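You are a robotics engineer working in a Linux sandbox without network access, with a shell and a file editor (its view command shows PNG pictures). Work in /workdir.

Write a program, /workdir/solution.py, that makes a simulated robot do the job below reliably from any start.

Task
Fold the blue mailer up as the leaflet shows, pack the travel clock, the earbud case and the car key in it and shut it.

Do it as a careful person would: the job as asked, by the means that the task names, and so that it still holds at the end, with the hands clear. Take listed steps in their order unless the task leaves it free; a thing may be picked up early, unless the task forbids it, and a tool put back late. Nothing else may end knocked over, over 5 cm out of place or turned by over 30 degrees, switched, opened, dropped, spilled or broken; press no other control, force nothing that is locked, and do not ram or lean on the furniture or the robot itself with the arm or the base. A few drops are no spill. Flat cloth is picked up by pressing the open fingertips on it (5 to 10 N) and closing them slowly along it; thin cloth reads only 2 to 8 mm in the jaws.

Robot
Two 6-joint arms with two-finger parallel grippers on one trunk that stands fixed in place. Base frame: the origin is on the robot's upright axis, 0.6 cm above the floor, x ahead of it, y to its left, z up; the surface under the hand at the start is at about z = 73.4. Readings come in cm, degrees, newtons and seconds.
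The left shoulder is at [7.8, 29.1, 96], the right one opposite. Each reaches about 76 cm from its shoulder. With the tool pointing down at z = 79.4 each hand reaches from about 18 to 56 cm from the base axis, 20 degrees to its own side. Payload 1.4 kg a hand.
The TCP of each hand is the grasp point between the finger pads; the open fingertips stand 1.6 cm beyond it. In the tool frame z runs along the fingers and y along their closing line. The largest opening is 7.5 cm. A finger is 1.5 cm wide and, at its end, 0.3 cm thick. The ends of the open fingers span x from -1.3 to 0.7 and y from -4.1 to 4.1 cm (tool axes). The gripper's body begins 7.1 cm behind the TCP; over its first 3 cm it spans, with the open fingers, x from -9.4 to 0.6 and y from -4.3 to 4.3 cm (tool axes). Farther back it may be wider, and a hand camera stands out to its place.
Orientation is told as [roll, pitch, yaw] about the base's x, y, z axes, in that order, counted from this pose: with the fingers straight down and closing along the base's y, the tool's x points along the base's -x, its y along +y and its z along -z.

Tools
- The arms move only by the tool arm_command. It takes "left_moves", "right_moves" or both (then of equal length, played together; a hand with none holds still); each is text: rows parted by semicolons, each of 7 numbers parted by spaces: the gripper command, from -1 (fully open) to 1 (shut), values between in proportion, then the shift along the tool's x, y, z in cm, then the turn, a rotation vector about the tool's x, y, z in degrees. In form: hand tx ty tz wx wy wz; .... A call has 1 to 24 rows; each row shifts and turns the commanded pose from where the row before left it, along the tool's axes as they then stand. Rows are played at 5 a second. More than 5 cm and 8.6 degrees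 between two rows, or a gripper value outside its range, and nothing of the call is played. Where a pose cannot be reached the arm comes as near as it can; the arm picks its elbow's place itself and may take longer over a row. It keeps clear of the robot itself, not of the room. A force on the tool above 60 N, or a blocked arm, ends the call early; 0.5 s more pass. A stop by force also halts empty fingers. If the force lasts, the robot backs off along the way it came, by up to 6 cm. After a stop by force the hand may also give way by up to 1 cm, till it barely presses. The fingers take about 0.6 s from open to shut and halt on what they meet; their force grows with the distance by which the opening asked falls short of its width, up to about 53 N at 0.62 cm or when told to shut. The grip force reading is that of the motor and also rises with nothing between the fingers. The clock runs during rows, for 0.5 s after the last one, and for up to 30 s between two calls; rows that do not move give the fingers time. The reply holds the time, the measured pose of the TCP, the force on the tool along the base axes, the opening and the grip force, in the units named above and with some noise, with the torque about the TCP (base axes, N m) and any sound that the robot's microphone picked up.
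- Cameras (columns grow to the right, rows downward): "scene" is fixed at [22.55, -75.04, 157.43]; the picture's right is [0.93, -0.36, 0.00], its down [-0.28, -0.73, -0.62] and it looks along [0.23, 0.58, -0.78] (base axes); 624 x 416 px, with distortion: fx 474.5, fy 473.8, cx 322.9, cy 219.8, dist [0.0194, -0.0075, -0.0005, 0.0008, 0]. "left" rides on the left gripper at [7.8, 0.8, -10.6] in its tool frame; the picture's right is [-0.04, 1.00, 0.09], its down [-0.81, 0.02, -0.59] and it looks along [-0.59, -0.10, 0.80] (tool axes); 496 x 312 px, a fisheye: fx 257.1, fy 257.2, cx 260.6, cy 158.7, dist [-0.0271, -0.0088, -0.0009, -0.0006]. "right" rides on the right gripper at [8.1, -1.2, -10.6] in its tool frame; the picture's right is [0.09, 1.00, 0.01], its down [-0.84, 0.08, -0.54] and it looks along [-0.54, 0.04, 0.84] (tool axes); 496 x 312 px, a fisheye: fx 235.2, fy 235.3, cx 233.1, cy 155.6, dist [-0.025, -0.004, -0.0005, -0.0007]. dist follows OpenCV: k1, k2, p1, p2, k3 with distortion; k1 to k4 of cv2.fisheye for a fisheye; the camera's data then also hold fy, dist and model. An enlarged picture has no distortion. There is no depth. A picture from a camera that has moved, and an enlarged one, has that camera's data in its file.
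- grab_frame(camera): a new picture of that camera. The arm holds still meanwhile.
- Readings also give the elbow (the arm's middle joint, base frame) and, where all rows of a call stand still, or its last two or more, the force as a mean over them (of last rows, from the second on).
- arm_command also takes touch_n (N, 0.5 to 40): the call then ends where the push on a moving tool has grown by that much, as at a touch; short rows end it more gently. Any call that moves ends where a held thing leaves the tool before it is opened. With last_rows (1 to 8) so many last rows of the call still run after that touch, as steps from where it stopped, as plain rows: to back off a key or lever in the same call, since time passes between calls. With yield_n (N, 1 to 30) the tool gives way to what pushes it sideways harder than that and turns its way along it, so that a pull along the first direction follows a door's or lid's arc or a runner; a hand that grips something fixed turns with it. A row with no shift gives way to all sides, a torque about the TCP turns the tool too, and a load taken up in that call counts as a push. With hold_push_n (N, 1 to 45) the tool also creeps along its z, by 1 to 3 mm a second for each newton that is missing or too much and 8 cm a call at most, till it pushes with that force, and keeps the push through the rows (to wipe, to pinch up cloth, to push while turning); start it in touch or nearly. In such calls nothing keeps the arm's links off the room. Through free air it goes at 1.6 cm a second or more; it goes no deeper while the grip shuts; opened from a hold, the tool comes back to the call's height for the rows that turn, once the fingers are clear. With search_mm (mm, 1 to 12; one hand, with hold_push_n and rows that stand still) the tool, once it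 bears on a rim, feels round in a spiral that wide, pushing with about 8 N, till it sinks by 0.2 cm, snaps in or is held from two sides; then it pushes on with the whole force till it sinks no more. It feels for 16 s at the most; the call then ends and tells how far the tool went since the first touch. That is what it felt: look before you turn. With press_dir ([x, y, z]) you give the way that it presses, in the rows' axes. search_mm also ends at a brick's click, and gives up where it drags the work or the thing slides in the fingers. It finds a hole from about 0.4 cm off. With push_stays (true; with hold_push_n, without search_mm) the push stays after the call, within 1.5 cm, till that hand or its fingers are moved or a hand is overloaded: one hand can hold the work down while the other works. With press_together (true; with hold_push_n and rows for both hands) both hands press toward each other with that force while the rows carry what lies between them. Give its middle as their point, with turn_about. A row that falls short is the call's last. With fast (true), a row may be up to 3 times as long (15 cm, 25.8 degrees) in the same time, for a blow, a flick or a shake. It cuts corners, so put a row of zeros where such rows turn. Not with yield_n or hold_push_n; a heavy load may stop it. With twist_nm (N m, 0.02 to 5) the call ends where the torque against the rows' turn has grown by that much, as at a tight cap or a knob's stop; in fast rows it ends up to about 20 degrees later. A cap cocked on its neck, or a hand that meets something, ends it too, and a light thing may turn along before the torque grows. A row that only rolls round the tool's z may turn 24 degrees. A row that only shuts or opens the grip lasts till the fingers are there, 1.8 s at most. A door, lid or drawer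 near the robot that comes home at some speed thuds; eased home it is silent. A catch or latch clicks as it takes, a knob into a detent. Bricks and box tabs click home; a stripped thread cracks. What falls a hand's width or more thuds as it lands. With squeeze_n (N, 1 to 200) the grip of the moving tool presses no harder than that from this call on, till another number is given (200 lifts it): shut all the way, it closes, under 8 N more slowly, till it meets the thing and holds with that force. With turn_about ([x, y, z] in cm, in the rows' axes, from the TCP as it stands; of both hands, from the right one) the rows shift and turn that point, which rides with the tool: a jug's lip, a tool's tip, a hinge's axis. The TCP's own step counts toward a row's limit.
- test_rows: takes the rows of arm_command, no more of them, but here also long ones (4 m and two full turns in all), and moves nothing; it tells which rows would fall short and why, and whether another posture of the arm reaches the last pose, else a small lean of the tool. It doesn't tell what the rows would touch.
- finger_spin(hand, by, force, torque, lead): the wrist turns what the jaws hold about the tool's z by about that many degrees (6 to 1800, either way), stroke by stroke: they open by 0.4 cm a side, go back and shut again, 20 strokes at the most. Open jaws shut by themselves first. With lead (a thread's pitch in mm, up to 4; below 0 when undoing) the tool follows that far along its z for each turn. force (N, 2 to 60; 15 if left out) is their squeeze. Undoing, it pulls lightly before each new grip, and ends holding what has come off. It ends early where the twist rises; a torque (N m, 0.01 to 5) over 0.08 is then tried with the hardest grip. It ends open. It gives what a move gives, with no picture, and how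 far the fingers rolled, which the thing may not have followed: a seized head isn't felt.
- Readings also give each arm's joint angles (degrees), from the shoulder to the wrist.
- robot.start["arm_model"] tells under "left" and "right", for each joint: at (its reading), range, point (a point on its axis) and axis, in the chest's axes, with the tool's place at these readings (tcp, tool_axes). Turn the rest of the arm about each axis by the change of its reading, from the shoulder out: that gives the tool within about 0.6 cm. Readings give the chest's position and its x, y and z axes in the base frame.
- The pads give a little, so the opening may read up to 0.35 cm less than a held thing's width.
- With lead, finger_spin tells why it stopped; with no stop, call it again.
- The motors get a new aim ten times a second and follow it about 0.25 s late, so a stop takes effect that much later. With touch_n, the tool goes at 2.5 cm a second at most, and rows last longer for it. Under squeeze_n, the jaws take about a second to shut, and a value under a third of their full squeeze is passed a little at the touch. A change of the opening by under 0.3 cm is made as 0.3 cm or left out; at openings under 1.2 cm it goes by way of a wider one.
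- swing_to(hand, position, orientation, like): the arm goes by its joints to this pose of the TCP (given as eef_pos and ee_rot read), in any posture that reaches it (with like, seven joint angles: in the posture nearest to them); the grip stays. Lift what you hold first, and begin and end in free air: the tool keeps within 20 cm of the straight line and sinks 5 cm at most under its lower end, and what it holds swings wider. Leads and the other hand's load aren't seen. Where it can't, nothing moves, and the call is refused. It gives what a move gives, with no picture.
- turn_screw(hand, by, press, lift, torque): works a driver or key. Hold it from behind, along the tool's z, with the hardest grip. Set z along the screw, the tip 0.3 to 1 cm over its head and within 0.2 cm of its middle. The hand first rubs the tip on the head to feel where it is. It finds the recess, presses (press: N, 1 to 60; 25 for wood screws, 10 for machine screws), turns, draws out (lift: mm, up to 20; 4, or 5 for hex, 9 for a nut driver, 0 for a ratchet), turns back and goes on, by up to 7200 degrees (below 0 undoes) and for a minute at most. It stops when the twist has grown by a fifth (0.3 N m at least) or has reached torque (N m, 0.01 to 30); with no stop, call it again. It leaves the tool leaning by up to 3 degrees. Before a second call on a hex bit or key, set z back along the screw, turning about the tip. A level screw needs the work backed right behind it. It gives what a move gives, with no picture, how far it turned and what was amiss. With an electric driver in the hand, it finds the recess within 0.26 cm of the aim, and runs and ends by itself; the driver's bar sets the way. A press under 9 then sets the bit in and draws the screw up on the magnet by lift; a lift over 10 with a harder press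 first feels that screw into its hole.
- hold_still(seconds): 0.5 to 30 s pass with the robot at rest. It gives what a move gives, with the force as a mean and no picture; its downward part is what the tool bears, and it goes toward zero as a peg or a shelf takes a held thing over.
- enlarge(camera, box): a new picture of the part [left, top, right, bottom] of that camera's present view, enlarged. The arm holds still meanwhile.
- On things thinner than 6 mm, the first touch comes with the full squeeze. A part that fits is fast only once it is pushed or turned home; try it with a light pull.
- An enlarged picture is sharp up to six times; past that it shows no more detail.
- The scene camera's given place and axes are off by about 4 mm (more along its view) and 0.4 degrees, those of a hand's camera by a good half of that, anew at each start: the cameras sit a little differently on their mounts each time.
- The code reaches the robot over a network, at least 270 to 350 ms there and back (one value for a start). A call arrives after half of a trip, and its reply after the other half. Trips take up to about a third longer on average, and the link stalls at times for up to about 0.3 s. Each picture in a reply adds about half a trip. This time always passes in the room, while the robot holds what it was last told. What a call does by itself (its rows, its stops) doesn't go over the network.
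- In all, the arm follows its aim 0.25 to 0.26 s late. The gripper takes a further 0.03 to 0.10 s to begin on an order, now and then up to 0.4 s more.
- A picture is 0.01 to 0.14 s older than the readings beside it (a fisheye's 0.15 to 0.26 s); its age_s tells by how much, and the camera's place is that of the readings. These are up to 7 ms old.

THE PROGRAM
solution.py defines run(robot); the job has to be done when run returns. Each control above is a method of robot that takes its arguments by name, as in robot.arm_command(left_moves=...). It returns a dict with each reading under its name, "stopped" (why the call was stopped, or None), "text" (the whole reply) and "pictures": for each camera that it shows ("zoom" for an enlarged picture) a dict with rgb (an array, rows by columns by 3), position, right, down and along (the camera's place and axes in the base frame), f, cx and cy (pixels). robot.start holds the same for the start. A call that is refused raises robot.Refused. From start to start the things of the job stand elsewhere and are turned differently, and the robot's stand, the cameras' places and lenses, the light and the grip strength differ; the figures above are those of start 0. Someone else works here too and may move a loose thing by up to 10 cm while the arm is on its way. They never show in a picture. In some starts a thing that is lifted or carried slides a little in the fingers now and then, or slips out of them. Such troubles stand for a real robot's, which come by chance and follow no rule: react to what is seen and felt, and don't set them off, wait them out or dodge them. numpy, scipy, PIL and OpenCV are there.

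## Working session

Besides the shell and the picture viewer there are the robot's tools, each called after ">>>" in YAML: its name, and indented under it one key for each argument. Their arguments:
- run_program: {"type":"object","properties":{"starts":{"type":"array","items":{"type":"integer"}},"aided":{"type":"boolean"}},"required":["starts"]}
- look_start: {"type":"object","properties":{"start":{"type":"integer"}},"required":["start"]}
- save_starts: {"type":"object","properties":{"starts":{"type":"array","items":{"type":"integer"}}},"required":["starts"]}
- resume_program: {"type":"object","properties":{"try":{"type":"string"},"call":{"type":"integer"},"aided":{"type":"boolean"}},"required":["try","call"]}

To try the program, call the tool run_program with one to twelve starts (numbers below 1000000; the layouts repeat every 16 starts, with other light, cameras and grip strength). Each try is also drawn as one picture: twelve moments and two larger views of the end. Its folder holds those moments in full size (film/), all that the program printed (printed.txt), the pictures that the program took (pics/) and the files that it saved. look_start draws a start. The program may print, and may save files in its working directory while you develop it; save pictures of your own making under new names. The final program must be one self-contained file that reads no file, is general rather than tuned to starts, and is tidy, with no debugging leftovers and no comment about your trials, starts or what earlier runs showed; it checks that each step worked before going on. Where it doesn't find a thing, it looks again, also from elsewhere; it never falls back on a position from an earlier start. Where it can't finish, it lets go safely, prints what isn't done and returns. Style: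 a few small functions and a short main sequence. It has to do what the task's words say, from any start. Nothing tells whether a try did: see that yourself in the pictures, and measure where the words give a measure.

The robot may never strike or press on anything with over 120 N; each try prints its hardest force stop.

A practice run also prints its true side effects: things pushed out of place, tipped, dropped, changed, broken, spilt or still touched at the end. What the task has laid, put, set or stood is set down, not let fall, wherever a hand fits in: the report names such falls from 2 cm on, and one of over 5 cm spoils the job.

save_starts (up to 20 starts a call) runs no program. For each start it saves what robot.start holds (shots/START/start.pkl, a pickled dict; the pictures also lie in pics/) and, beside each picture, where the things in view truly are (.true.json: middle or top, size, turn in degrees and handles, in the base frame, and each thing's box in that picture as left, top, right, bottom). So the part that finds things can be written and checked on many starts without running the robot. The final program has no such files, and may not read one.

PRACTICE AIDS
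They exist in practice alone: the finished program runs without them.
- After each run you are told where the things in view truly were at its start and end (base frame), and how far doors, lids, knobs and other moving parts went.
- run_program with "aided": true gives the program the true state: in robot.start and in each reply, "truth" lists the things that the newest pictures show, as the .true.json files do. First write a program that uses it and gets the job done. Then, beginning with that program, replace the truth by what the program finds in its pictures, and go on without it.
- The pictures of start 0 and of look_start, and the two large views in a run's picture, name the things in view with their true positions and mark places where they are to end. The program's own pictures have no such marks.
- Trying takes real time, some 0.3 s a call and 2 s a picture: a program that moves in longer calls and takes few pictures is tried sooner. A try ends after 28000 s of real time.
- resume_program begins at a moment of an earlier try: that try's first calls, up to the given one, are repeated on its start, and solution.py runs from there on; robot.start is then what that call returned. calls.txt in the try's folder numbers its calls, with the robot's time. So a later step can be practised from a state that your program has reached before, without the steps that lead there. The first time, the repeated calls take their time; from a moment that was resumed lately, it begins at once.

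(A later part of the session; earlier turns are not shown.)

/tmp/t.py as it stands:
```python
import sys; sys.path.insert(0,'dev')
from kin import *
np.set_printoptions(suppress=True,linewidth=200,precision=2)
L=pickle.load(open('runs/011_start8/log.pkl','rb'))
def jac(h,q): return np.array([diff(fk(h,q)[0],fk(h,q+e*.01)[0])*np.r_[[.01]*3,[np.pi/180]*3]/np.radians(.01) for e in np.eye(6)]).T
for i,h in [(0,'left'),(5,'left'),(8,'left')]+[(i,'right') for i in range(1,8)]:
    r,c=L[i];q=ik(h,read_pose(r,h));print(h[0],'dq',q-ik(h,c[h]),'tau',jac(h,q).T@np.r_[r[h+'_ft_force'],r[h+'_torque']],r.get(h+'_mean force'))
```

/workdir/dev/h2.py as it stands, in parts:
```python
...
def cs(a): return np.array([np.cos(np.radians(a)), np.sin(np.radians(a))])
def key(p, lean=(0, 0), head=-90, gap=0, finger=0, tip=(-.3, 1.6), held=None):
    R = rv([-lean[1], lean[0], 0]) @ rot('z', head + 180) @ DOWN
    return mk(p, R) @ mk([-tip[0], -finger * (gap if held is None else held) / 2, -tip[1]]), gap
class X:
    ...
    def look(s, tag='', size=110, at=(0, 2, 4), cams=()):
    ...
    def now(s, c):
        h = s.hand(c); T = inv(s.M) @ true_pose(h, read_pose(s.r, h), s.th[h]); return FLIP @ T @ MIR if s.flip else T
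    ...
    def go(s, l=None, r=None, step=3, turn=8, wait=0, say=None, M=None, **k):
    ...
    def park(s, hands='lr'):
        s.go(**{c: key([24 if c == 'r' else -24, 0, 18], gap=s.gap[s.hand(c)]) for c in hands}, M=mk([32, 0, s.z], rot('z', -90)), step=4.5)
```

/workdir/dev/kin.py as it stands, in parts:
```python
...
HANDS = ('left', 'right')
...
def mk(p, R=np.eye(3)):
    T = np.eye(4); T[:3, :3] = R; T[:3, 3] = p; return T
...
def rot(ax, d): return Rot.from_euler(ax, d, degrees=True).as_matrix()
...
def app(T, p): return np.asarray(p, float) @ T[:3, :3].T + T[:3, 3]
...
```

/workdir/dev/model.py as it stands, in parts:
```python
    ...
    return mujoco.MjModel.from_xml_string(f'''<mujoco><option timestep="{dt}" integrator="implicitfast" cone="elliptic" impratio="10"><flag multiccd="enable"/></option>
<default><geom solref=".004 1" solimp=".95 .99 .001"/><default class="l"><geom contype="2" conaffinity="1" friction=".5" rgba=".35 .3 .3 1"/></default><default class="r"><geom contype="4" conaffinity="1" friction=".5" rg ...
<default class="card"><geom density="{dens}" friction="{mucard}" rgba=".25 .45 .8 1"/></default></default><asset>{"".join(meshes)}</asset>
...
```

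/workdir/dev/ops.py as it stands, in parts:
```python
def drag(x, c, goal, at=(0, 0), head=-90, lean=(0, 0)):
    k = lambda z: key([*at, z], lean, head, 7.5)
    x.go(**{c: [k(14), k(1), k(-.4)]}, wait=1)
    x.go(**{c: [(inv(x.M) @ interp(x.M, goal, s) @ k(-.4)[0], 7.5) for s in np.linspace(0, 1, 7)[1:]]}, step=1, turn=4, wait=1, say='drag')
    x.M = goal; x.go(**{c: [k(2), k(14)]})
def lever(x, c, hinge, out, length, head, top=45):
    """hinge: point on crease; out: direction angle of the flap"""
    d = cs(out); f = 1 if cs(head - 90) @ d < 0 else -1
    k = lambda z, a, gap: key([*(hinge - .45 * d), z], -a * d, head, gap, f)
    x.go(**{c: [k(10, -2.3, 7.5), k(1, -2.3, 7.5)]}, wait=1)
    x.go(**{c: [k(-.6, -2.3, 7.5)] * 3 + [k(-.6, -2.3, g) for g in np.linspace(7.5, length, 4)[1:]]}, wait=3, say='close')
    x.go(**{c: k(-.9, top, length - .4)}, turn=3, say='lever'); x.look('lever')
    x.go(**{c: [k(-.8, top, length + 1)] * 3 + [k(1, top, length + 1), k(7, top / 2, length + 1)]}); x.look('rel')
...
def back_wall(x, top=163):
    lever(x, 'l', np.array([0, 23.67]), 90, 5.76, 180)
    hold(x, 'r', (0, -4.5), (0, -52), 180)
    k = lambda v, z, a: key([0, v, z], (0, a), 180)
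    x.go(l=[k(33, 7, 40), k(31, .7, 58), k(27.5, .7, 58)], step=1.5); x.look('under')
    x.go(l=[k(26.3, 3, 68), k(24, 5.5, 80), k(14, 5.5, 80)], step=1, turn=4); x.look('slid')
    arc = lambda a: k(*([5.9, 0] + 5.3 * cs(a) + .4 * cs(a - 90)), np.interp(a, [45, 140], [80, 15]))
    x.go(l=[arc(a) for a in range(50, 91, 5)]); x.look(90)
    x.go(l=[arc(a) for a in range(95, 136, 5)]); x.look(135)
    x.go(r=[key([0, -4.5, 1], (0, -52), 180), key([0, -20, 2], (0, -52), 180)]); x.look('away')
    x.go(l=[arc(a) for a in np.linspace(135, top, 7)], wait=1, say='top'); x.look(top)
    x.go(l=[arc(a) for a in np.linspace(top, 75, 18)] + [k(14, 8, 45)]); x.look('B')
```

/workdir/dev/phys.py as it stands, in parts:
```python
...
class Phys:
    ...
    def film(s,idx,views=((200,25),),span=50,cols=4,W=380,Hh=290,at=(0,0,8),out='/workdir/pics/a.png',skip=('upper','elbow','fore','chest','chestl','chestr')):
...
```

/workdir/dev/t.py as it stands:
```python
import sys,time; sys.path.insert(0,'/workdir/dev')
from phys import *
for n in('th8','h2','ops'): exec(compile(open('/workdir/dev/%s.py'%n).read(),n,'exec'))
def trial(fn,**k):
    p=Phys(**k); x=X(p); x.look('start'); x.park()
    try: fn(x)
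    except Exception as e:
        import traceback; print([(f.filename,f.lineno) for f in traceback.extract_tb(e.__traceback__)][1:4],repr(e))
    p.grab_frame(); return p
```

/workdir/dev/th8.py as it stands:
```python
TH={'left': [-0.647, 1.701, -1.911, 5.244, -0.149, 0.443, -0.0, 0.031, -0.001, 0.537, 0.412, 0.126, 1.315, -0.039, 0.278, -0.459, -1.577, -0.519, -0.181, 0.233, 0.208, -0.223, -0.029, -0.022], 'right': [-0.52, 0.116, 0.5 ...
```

View /workdir/pics/a.png

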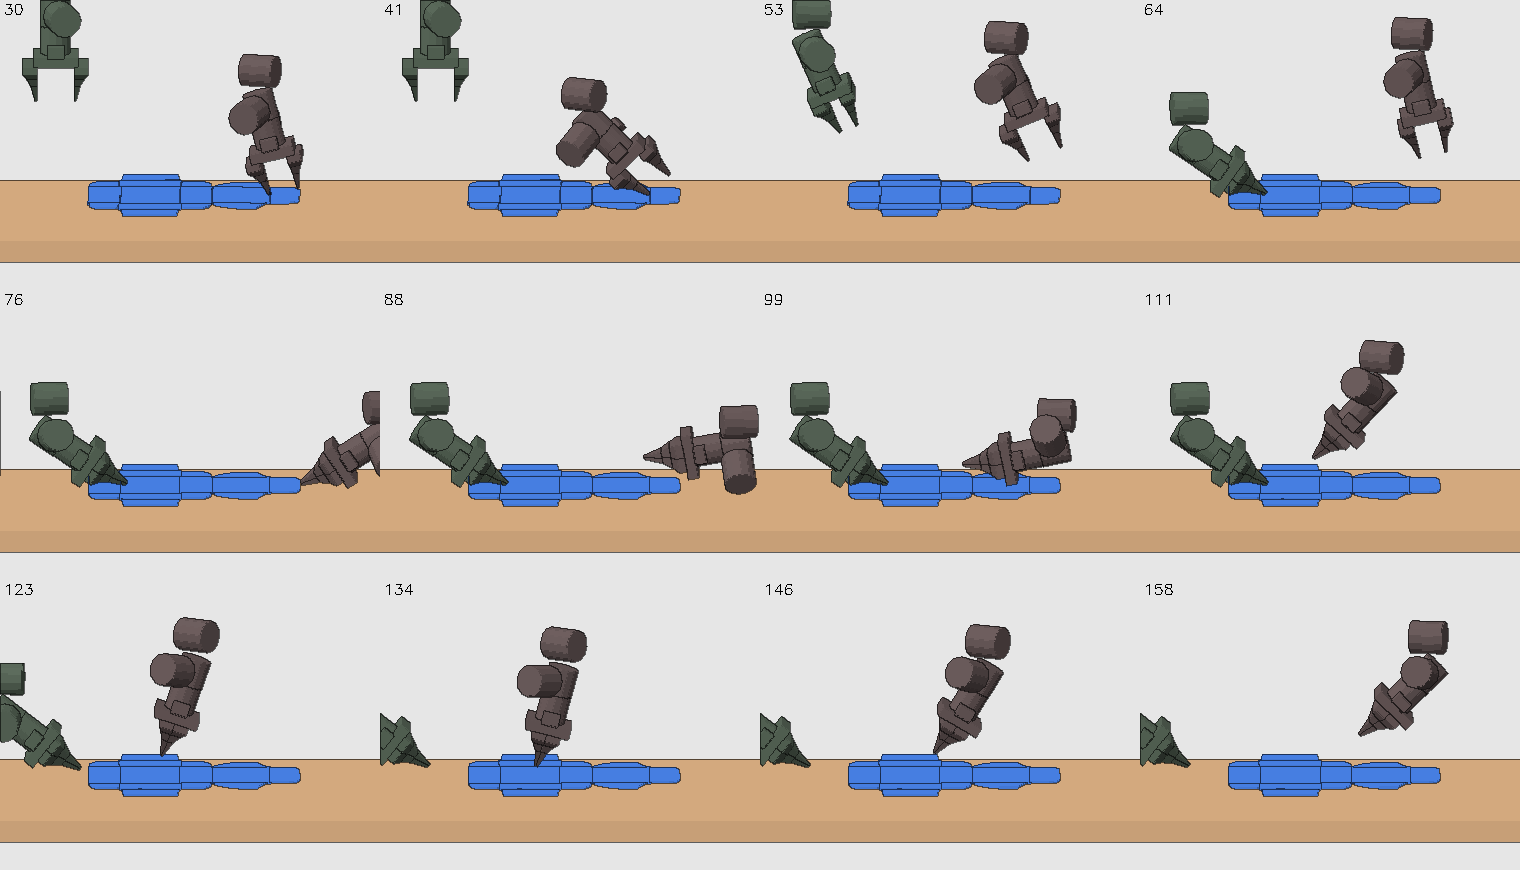

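```bash
cd /workdir/dev && sed -i 's/solimp=".95 .99 .001"/solimp=".99 .999 .001"/' model.py && python3 - <<'E'
s=open('ops.py').read()
s=s.replace("k = lambda v, z, a: key([0, v, z], (0, a), 180)","k = lambda v, z, a: key([0, v, z], a * cs(103), 193)")
s=s.replace("k(24, 5.5, 80), k(14, 5.5, 80)","k(24, 5.5, 76), k(14, 5.5, 76)").replace("[80, 15]","[76, 15]")
open('ops.py','w').write(s)
from t import *
p=trial(back_wall,ang={'flap':15})
n=len(p.frames);p.film(np.linspace(70,n,12).astype(int),views=((0,10),),span=75,at=(0,8,10))
p=trial(lambda x:lever(x, 'l', np.array([0, 23.67]), 90, 5.76, 180))
E
```

```text
LOOK start [38. -5.] 73.5 -0.0 tilt 0 flap=14
   close l tip [ 0.09 26.51  0.04] lag [ 0.1  0.4  0.8  0.3  0.  -0. ] F  gap 5.75 -0.8
   lever l tip [ 0.21 25.29  2.25] lag [ 0.2  0.2  1.2  0.6  0.6 -1.2] F  gap 5.38 1.3
    [f43] l_fing+0:table=2.2 l_fing-0:lid=5.7 l_fing+0:flap=4.4
LOOK lever [37.83 -5.26] 73.5 -0.7 tilt 0 flap=60
    [f51] l_fing-0:lid=3.6
LOOK rel [37.83 -5.26] 73.5 -0.7 tilt 0 flap=28
    [f81] r_fing-0:base=13.0 l_fing-0:flap=0.1
LOOK under [38.24 -4.44] 73.51 -0.1 tilt 0 flap=32
    [f99] l_fing-0:flap=2.1 r_fing-0:base=11.9 l_fing+0:flap=3.3 l_fing+1:flap=23.9
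LOOK slid [38.75 -6.96] 73.5 0.7 tilt 0 flap=140 lid=36
    [f111] l_fing+0:flap=3.7 r_fing-0:base=16.2 l_fing+1:flap=16.5
LOOK 90 [ 39.92 -12.72] 73.51 -0.2 tilt 0 flap=120 lid=79
    [f123] l_fing+0:flap=1.4 l_fing+1:flap=10.6 r_fing-0:base=7.6 NEAR l_fing-0:r_fing+2=0.7 NEAR l_fing-0:r_fing+1=0.8
LOOK 135 [ 39.8 -11.9] 73.51 -3.4 tilt 0 flap=92 lid=133
    [f133] l_fing+1:flap=2.0 NEAR l_fing-0:r_fing+1=1.4 l_fing+0:flap=0.2
LOOK away [ 39.98 -12.02] 73.5 -2.5 tilt 0 flap=93
   top l tip [ 0.65 -0.54  3.93] lag [ 0.5 -1.4  2.  -3.4 -1.9 -0.8] F  gap -0.01 -0.5
    [f142] l_fing+0:flap=0.3 l_fing+1:flap=3.7
LOOK 163 [ 40.64 -11.35] 73.51 -3.7 tilt 0 B=11 flap=86 lid=136
    [f164] l_fing+1:flap=7.1 l_fing+0:flap=0.4
LOOK B [42.58 -2.51] 73.51 1.2 tilt 0 B=0 flap=99 lid=107
LOOK start [38. -5.] 73.5 0.0 tilt 0 
   close l tip [ 0.03 26.6   0.05] lag [0.  0.5 0.8 0.5 0.2 0. ] F  gap 5.74 -0.8
   lever l tip [ 0.15 25.26  2.23] lag [ 0.1  0.1  1.2  0.6  0.7 -1.2] F  gap 5.34 -1.2
    [f42] l_fing+0:table=2.1 l_fing-0:lid=6.7 l_fing-0:flap=5.3
LOOK lever [38.03 -5.41] 73.5 -0.2 tilt 0 
    [f50] l_fing-0:lid=3.4
LOOK rel [38.01 -5.42] 73.5 -0.2 tilt 0 
```

View /workdir/pics/a.png

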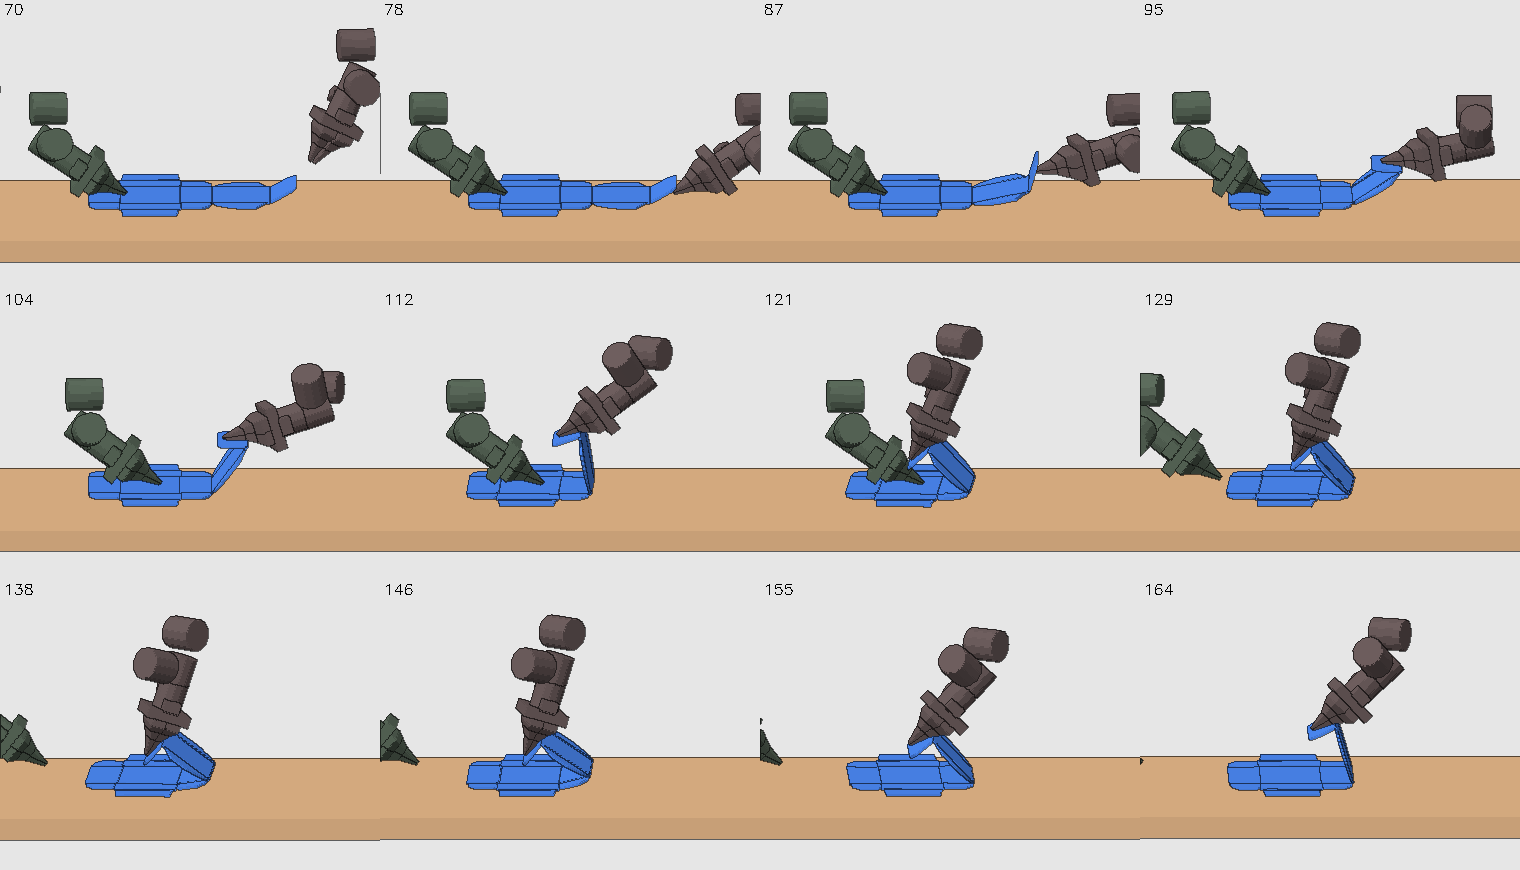

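```bash
cd /workdir/dev && python3 - <<'E'
s=open('ops.py').read()
i=s.index("    x.go(l=[k(33, 7, 40)");j=s.index("    arc = lambda")
s=s[:i]+'''    f = x.ang['flap']
    def grip(b, f, r, gap, e): return key([0, *([5.9, 0] + 17.77 * cs(b) + r * cs(b + f))], (-8, 90 - e), 188, gap)
    x.go(l=[grip(10, f, 10, 3, 45), grip(0, f, 8, 2.5, 28), grip(0, f, 3.3, 1.8, 28), grip(0, f, 3.3, 0, 28)], step=1.5, wait=3, say='grip'); x.look('grip')
    for b0, b1 in ((0, 40), (40, 80)):
        x.go(l=[grip(b, max(f - b, 0), 3.3, 0, max(28, b - 10)) for b in np.linspace(b0, b1, 9)], step=2, say='up'); x.look(b1)
    x.go(l=[grip(b, 0, 3.3, 0, b - 5) for b in range(80, 44, -5)]); x.look('back')
    x.go(l=[grip(45, 0, 3.3, 5, 45), grip(45, 0, 9, 5, 45)]); x.look('let go')
    x.go(l=[k(30, 10, 60), k(24, 5, 76), k(13, 4, 76)]); x.look('under')
'''+s[j:]
s=s.replace("range(50, 91, 5)","range(45, 91, 5)").replace("top=45)","top=38)")
open('ops.py','w').write(s)
from t import *
p=trial(back_wall,ang={'flap':5})
n=len(p.frames);p.film(np.linspace(70,n,12).astype(int),views=((0,10),),span=75,at=(0,8,14))
E
```

```text
LOOK start [38. -5.] 73.5 -0.0 tilt 0 flap=4
   close l tip [-0.01 26.51  0.04] lag [0.  0.4 0.8 0.2 0.2 0. ] F  gap 5.75 -0.8
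   lever l tip [ 0.11 25.56  2.02] lag [ 0.1  0.2  1.3  0.6  0.7 -1.1] F  gap 5.45 4.4
    [f41] l_fing+0:table=2.2 l_fing-0:lid=5.8 l_fing-0:flap=5.8 l_fing+0:flap=7.1
LOOK lever [37.82 -5.36] 73.5 -0.8 tilt 0 flap=45
    [f49] l_fing-0:flap=3.5
LOOK rel [37.81 -5.37] 73.5 -0.8 tilt 0 flap=19
   grip l tip [ 0.29 26.8   1.3 ] lag [ 0.3  0.   0.2 -0.4 -3.2 -1. ] F  gap 0.29 14.7
    [f84] r_fing-0:base=9.2 l_fing+0:flap=16.7 l_fing-0:flap=15.0
LOOK grip [39.12 -4.82] 73.52 -0.1 tilt 0 flap=27
   up l tip [ 0.39 22.24 13.29] lag [ 0.4  0.2 -0.3  1.  -4.  -1.6] F  gap 0.28 14.3
    [f94] l_fing+0:flap=15.2 l_fing-0:flap=13.4 r_fing-0:base=5.6
LOOK 40 [39.81 -4.51] 73.74 -0.9 tilt 2 B=38 F=2 flap=-10
   up l tip [-0.39  9.64 20.59] lag [-0.4  0.1 -0.2  0.8 -1.3 -4.4] F  gap 0.32 16.6
    [f104] l_fing+0:flap=10.2 l_fing-0:flap=16.6 r_fing-0:base=5.8
LOOK 80 [40.   -4.82] 73.78 0.0 tilt 2 B=76 flap=-11 lid=3 lo=-2
    [f113] l_fing+0:flap=22.7 l_fing-0:flap=23.2 r_fing-0:base=7.0
LOOK back [40.71 -4.72] 73.83 2.1 tilt 2 B=45 F=0 flap=-3 lid=-2 lo=-4 lt=-1 rfe=2 ro=2
    [f117] r_fing-0:base=3.8
LOOK let go [40.71 -4.76] 73.51 2.0 tilt 0 B=32 flap=20 lid=-5 lo=0 rfe=-0 ro=-0
    [f129] r_fing-0:base=16.1 l_plate:lid=47.9
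LOOK under [40.72 -4.86] 73.5 1.9 tilt 0 B=38 lid=-1
    [f141] l_plate:lid=0.7 r_fing-0:base=4.7 l_fing-0:B=1.2
LOOK 90 [40.78 -4.92] 73.51 1.4 tilt 0 B=91 lid=1
    [f151] l_fing-0:B=1.5 r_fing-0:base=4.3
LOOK 135 [40.8  -4.94] 73.51 1.2 tilt 0 B=133 flap=21 lid=8
    [f160] l_fing-0:B=2.0
LOOK away [40.94 -5.14] 73.5 1.4 tilt 0 B=131 lid=7
   top l tip [0.38 0.82 3.77] lag [ 0.4 -0.1  1.8 -1.5 -0.2 -0. ] F  gap -0.0 -0.1
    [f169] l_fing-0:B=6.4
LOOK 163 [41.58 -6.4 ] 73.51 1.3 tilt 0 B=139 lbe=-10 rbe=-10
    [f191] l_fing-0:B=6.8
LOOK B [41.94 -8.91] 73.51 2.1 tilt 0 B=70 flap=20 lbe=-0 lid=-4 rbe=-0
```

View /workdir/pics/a.png

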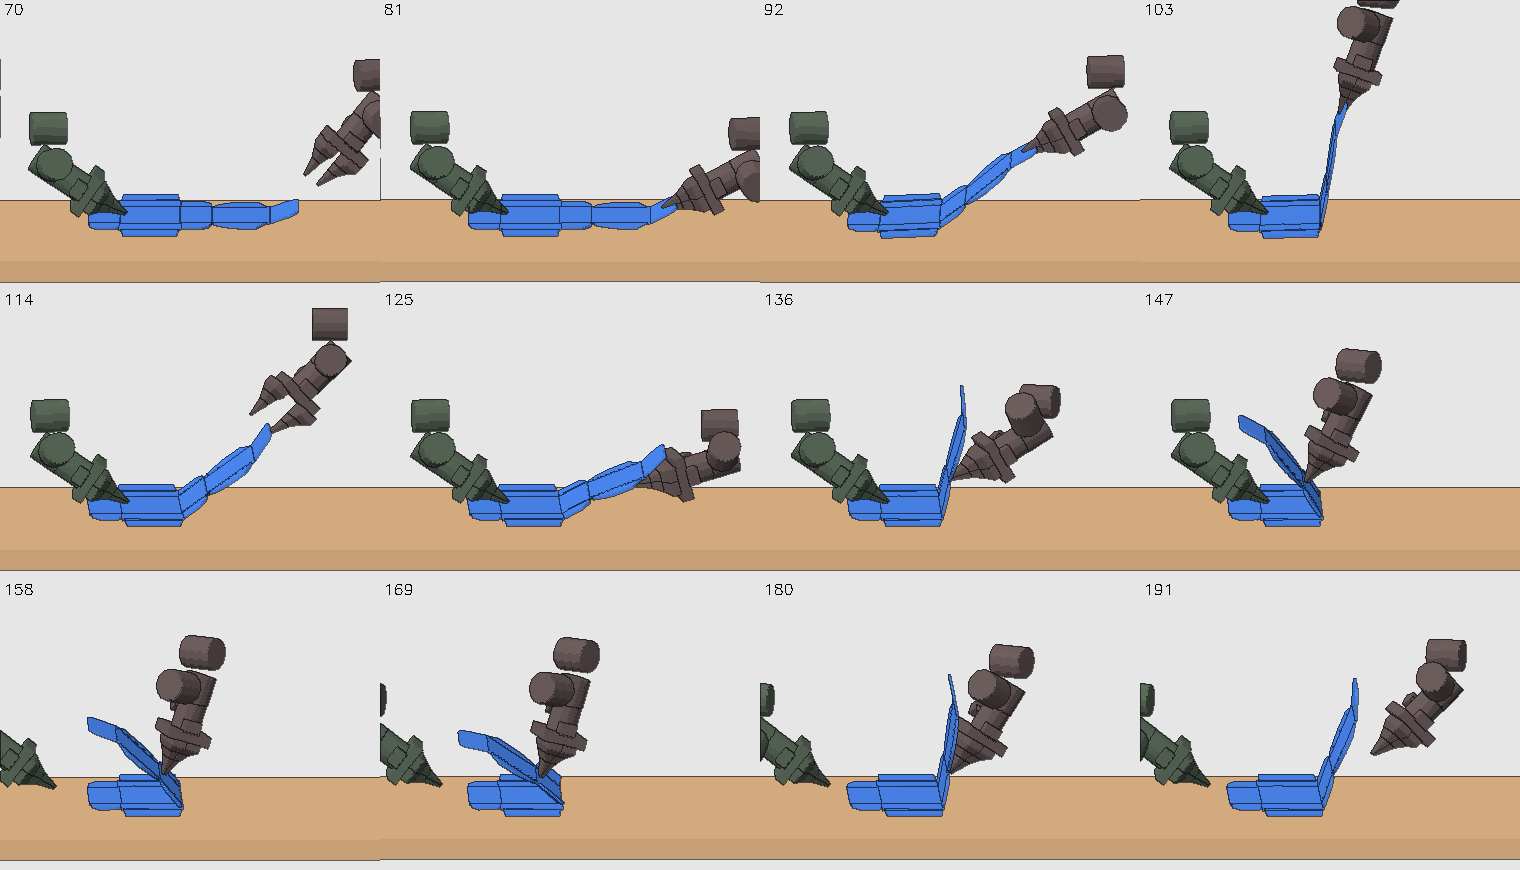

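```bash
cd /workdir && cat > dev/mk.sh <<'E'
#!/bin/sh
cd /workdir; cat dev/kin.py dev/th8.py dev/h2.py dev/ops.py - > solution.py
E
chmod +x dev/mk.sh; python3 - <<'E'
s=open('dev/ops.py').read()
s=s.replace("((0, 40), (40, 80))","((0, 45), (45, 95))").replace("range(80, 44, -5)","range(95, 49, -5)").replace("grip(45, 0, 3.3, 5, 45), grip(45, 0, 9, 5, 45)","grip(50, 0, 3.3, 5, 50), grip(50, 0, 9, 5, 50)").replace("k(30, 10, 60), k(24, 5, 76)","k(33, 10, 60), k(27, 5, 76)")
open('dev/ops.py','w').write(s)
E
dev/mk.sh <<'E'
def run(robot):
    x = X(robot); x.look('start'); x.park()
    drag(x, 'l', mk([38, 5, x.z], rot('z', -179.9))); x.park(); x.look('dragged')
    x.flip = True; back_wall(x); x.park(); x.look('end')
E
```

```text
(no output)
```

>>> run_program:
  starts: [8]
  aided: true

```text
start 8: the program crashed; ended at 16 s after 8 calls; force stops 0; side effects: none; picture: runs/019_start8/film.png
truly, at the start (base frame, cm): blue mailer middle [40.1, 9.6, 73.5], turned -112.0 degrees; travel clock middle [52.6, 41.3, 74.2], turned -87.0 degrees; blue mailer inside top [40.5, 9.4, 73.7], turned -112.0 degrees; earbud case middle [25.8, 42.6, 74.5], turned -94.0 degrees; car key middle [44.0, -30.2, 74.2], turned -148.0 degrees; blue mailer left front ear middle [36.5, 24.2, 73.5], turned to -0.0 degrees (shut 90.0, open 0.0); blue mailer left wall top middle [46.4, 24.8, 73.5], turned to 0.0 degrees (shut 90.0, open 0.0); blue mailer left inner wall middle [47.7, 28.0, 73.5], turned to 0.0 degrees (shut 90.0, open 0.0); blue mailer left outer wall middle [45.1, 21.6, 73.5], turned to -0.0 degrees (shut 90.0, open 0.0); blue mailer front wall middle [31.8, 13.0, 73.5], turned to 0.0 degrees (shut 90.0, open 0.0); blue mailer left back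 ear middle [53.0, 17.4, 73.5], turned to 0.0 degrees (shut 90.0, open 0.0); blue mailer right inner wall middle [32.6, -8.9, 73.5], turned to 0.0 degrees (shut 90.0, open 0.0); blue mailer right front ear middle [27.3, 1.7, 73.5], turned to -0.0 degrees (shut 90.0, open 0.0); blue mailer back wall middle [48.5, 6.1, 73.5], turned to -0.0 degrees (shut 90.0, open 0.0); blue mailer right wall top middle [33.9, -5.7, 73.5], turned to 0.0 degrees (shut 90.0, open 0.0); blue mailer right outer wall middle [35.2, -2.5, 73.5], turned to -0.0 degrees (shut 90.0, open 0.0)
truly, at the end (base frame, cm): blue mailer middle [39.5, 9.4, 73.5], turned -113.0 degrees; travel clock middle [52.6, 41.3, 74.2], turned -87.0 degrees; blue mailer inside top [39.9, 9.3, 73.7], turned -113.0 degrees; earbud case middle [25.8, 42.6, 74.5], turned -94.0 degrees; car key middle [44.0, -30.2, 74.2], turned -148.0 degrees; blue mailer left front ear middle [35.9, 24.0, 73.5], turned to 0.0 degrees (shut 90.0, open 0.0); blue mailer front wall middle [31.2, 12.9, 73.5], turned to 0.0 degrees (shut 90.0, open 0.0); blue mailer left outer wall middle [44.5, 21.4, 73.5], turned to 0.0 degrees (shut 90.0, open 0.0); blue mailer left wall top middle [45.8, 24.6, 73.5], turned to -0.0 degrees (shut 90.0, open 0.0); blue mailer right inner wall middle [31.8, -9.0, 73.5], turned to -0.0 degrees (shut 90.0, open 0.0); blue mailer left inner wall middle [47.1, 27.8, 73.5], turned to -0.0 degrees (shut 90.0, open 0.0); blue mailer right wall top middle [33.2, -5.8, 73.5], turned to -0.0 degrees (shut 90.0, open 0.0); blue mailer left back ear middle [52.4, 17.2, 73.5], turned to 0.0 degrees (shut 90.0, open 0.0); blue mailer right outer wall middle [34.5, -2.6, 73.5], turned to 0.0 degrees (shut 90.0, open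 0.0); blue mailer right back ear middle [43.1, -5.2, 73.5], turned to 0.0 degrees (shut 90.0, open 0.0); blue mailer right front ear middle [26.6, 1.6, 73.5], turned to 0.0 degrees (shut 90.0, open 0.0)
truly, parts that move: blue mailer left front ear turns from 90 (shut) to 0 (open) degrees: -0 at the start, -0 to -0 on the way, 0 at the end; blue mailer left wall top turns from 90 (shut) to 0 (open) degrees: 0 at the start, 0 to 0 on the way, -0 at the end; blue mailer left inner wall turns from 90 (shut) to 0 (open) degrees: 0 at the start, 0 to 0 on the way, -0 at the end; blue mailer left outer wall turns from 90 (shut) to 0 (open) degrees: -0 at the start, -0 to -0 on the way, 0 at the end; blue mailer front wall turns from 90 (shut) to 0 (open) degrees: 0 at the start, 0 to 0 on the way, 0 at the end; blue mailer left back ear turns from 90 (shut) to 0 (open) degrees: 0 at the start, 0 to 0 on the way, 0 at the end; blue mailer right inner wall turns from 90 (shut) to 0 (open) degrees: 0 at the start, 0 to 0 on the way, -0 at the end; blue mailer right front ear turns from 90 (shut) to 0 (open) degrees: -0 at the start, -0 to -0 on the way, 0 at the end
LOOK start [40.14  9.58] 73.5 -112.4 tilt 0 
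   drag l tip [4.21 2.23 0.49] lag [ 2.5 -0.2  1.   0.5 -6.5 -0.3] F [8.0, 0.0, 13.0] gap 7.42 0.1
LOOK dragged [39.49  9.41] 73.5 -112.7 tilt 0 
   margin right -100.1 (13, [29.0, 125.0, -78.0, 137.0, 90.0, -39.0]) 17
Traceback (most recent call last):
  File "solution.py", line 165, in run
    x.flip = True; back_wall(x); x.park(); x.look('end')
                   ~~~~~~~~~^^^
  File "solution.py", line 145, in back_wall
    lever(x, 'l', np.array([0, 23.67]), 90, 5.76, 180)
    ~~~~~^^^^^^^^^^^^^^^^^^^^^^^^^^^^^^^^^^^^^^^^^^^^^
  File "solution.py", line 138, in lever
    x.go(**{c: [k(10, -2.3, 7.5), k(1, -2.3, 7.5)]}, wait=1)
    ~~~~^^^^^^^^^^^^^^^^^^^^^^^^^^^^^^^^^^^^^^^^^^^^^^^^^^^^
  File "solution.py", line 105, in go
    R = {h: s.rows(h, p if isinstance(p, list) else [p], step, turn, s.M if M is None else M) for h, p in P.items()}
            ~~~~~~^^^^^^^^^^^^^^^^^^^^^^^^^^^^^^^^^^^^^^^^^^^^^^^^^^^^^^^^^^^^^^^^^^^^^^^^^^^
  File "solution.py", line 101, in rows
    if m[0] < 0: raise Exception('unreachable')
                 ^^^^^^^^^^^^^^^^^^^^^^^^^^^^^^
Exception: unreachable
```

```bash
cd /workdir && dev/mk.sh <<'E'
def run(robot):
    x = X(robot); x.th = {h: np.zeros(24) for h in HANDS}; x.look('start'); x.z = x.T['blue mailer']['centre'][2]; x.look(); x.park()
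    c = 'l' if x.M[1, 3] > 0 else 'r'; W = mk(x.M[:3, 3]); s = 1 if c == 'l' else -1
    x.go(**{c: [key([0, 0, z], head=180) for z in (14, 3)]}, M=W, wait=2)
    x.go(**{c: key([0, 0, -2], head=180)}, M=W, step=.25, touch_n=7)
    z = app(x.now(c), [-.3, 0, 1.6])[2] - .6
    x.go(**{c: key([0, 0, z], head=180)}, M=W, wait=2, say='down'); x.look()
    x.go(**{c: key([0, 5 * s, z], head=180)}, M=W, step=.5, say='y'); x.look()
    x.go(**{c: key([-4, 5 * s, z], head=180)}, M=W, step=.5, say='x'); x.look()
    x.go(**{c: key([-4, 5 * s, z + 3], head=180)}, M=W)
E
```

```text
(no output)
```

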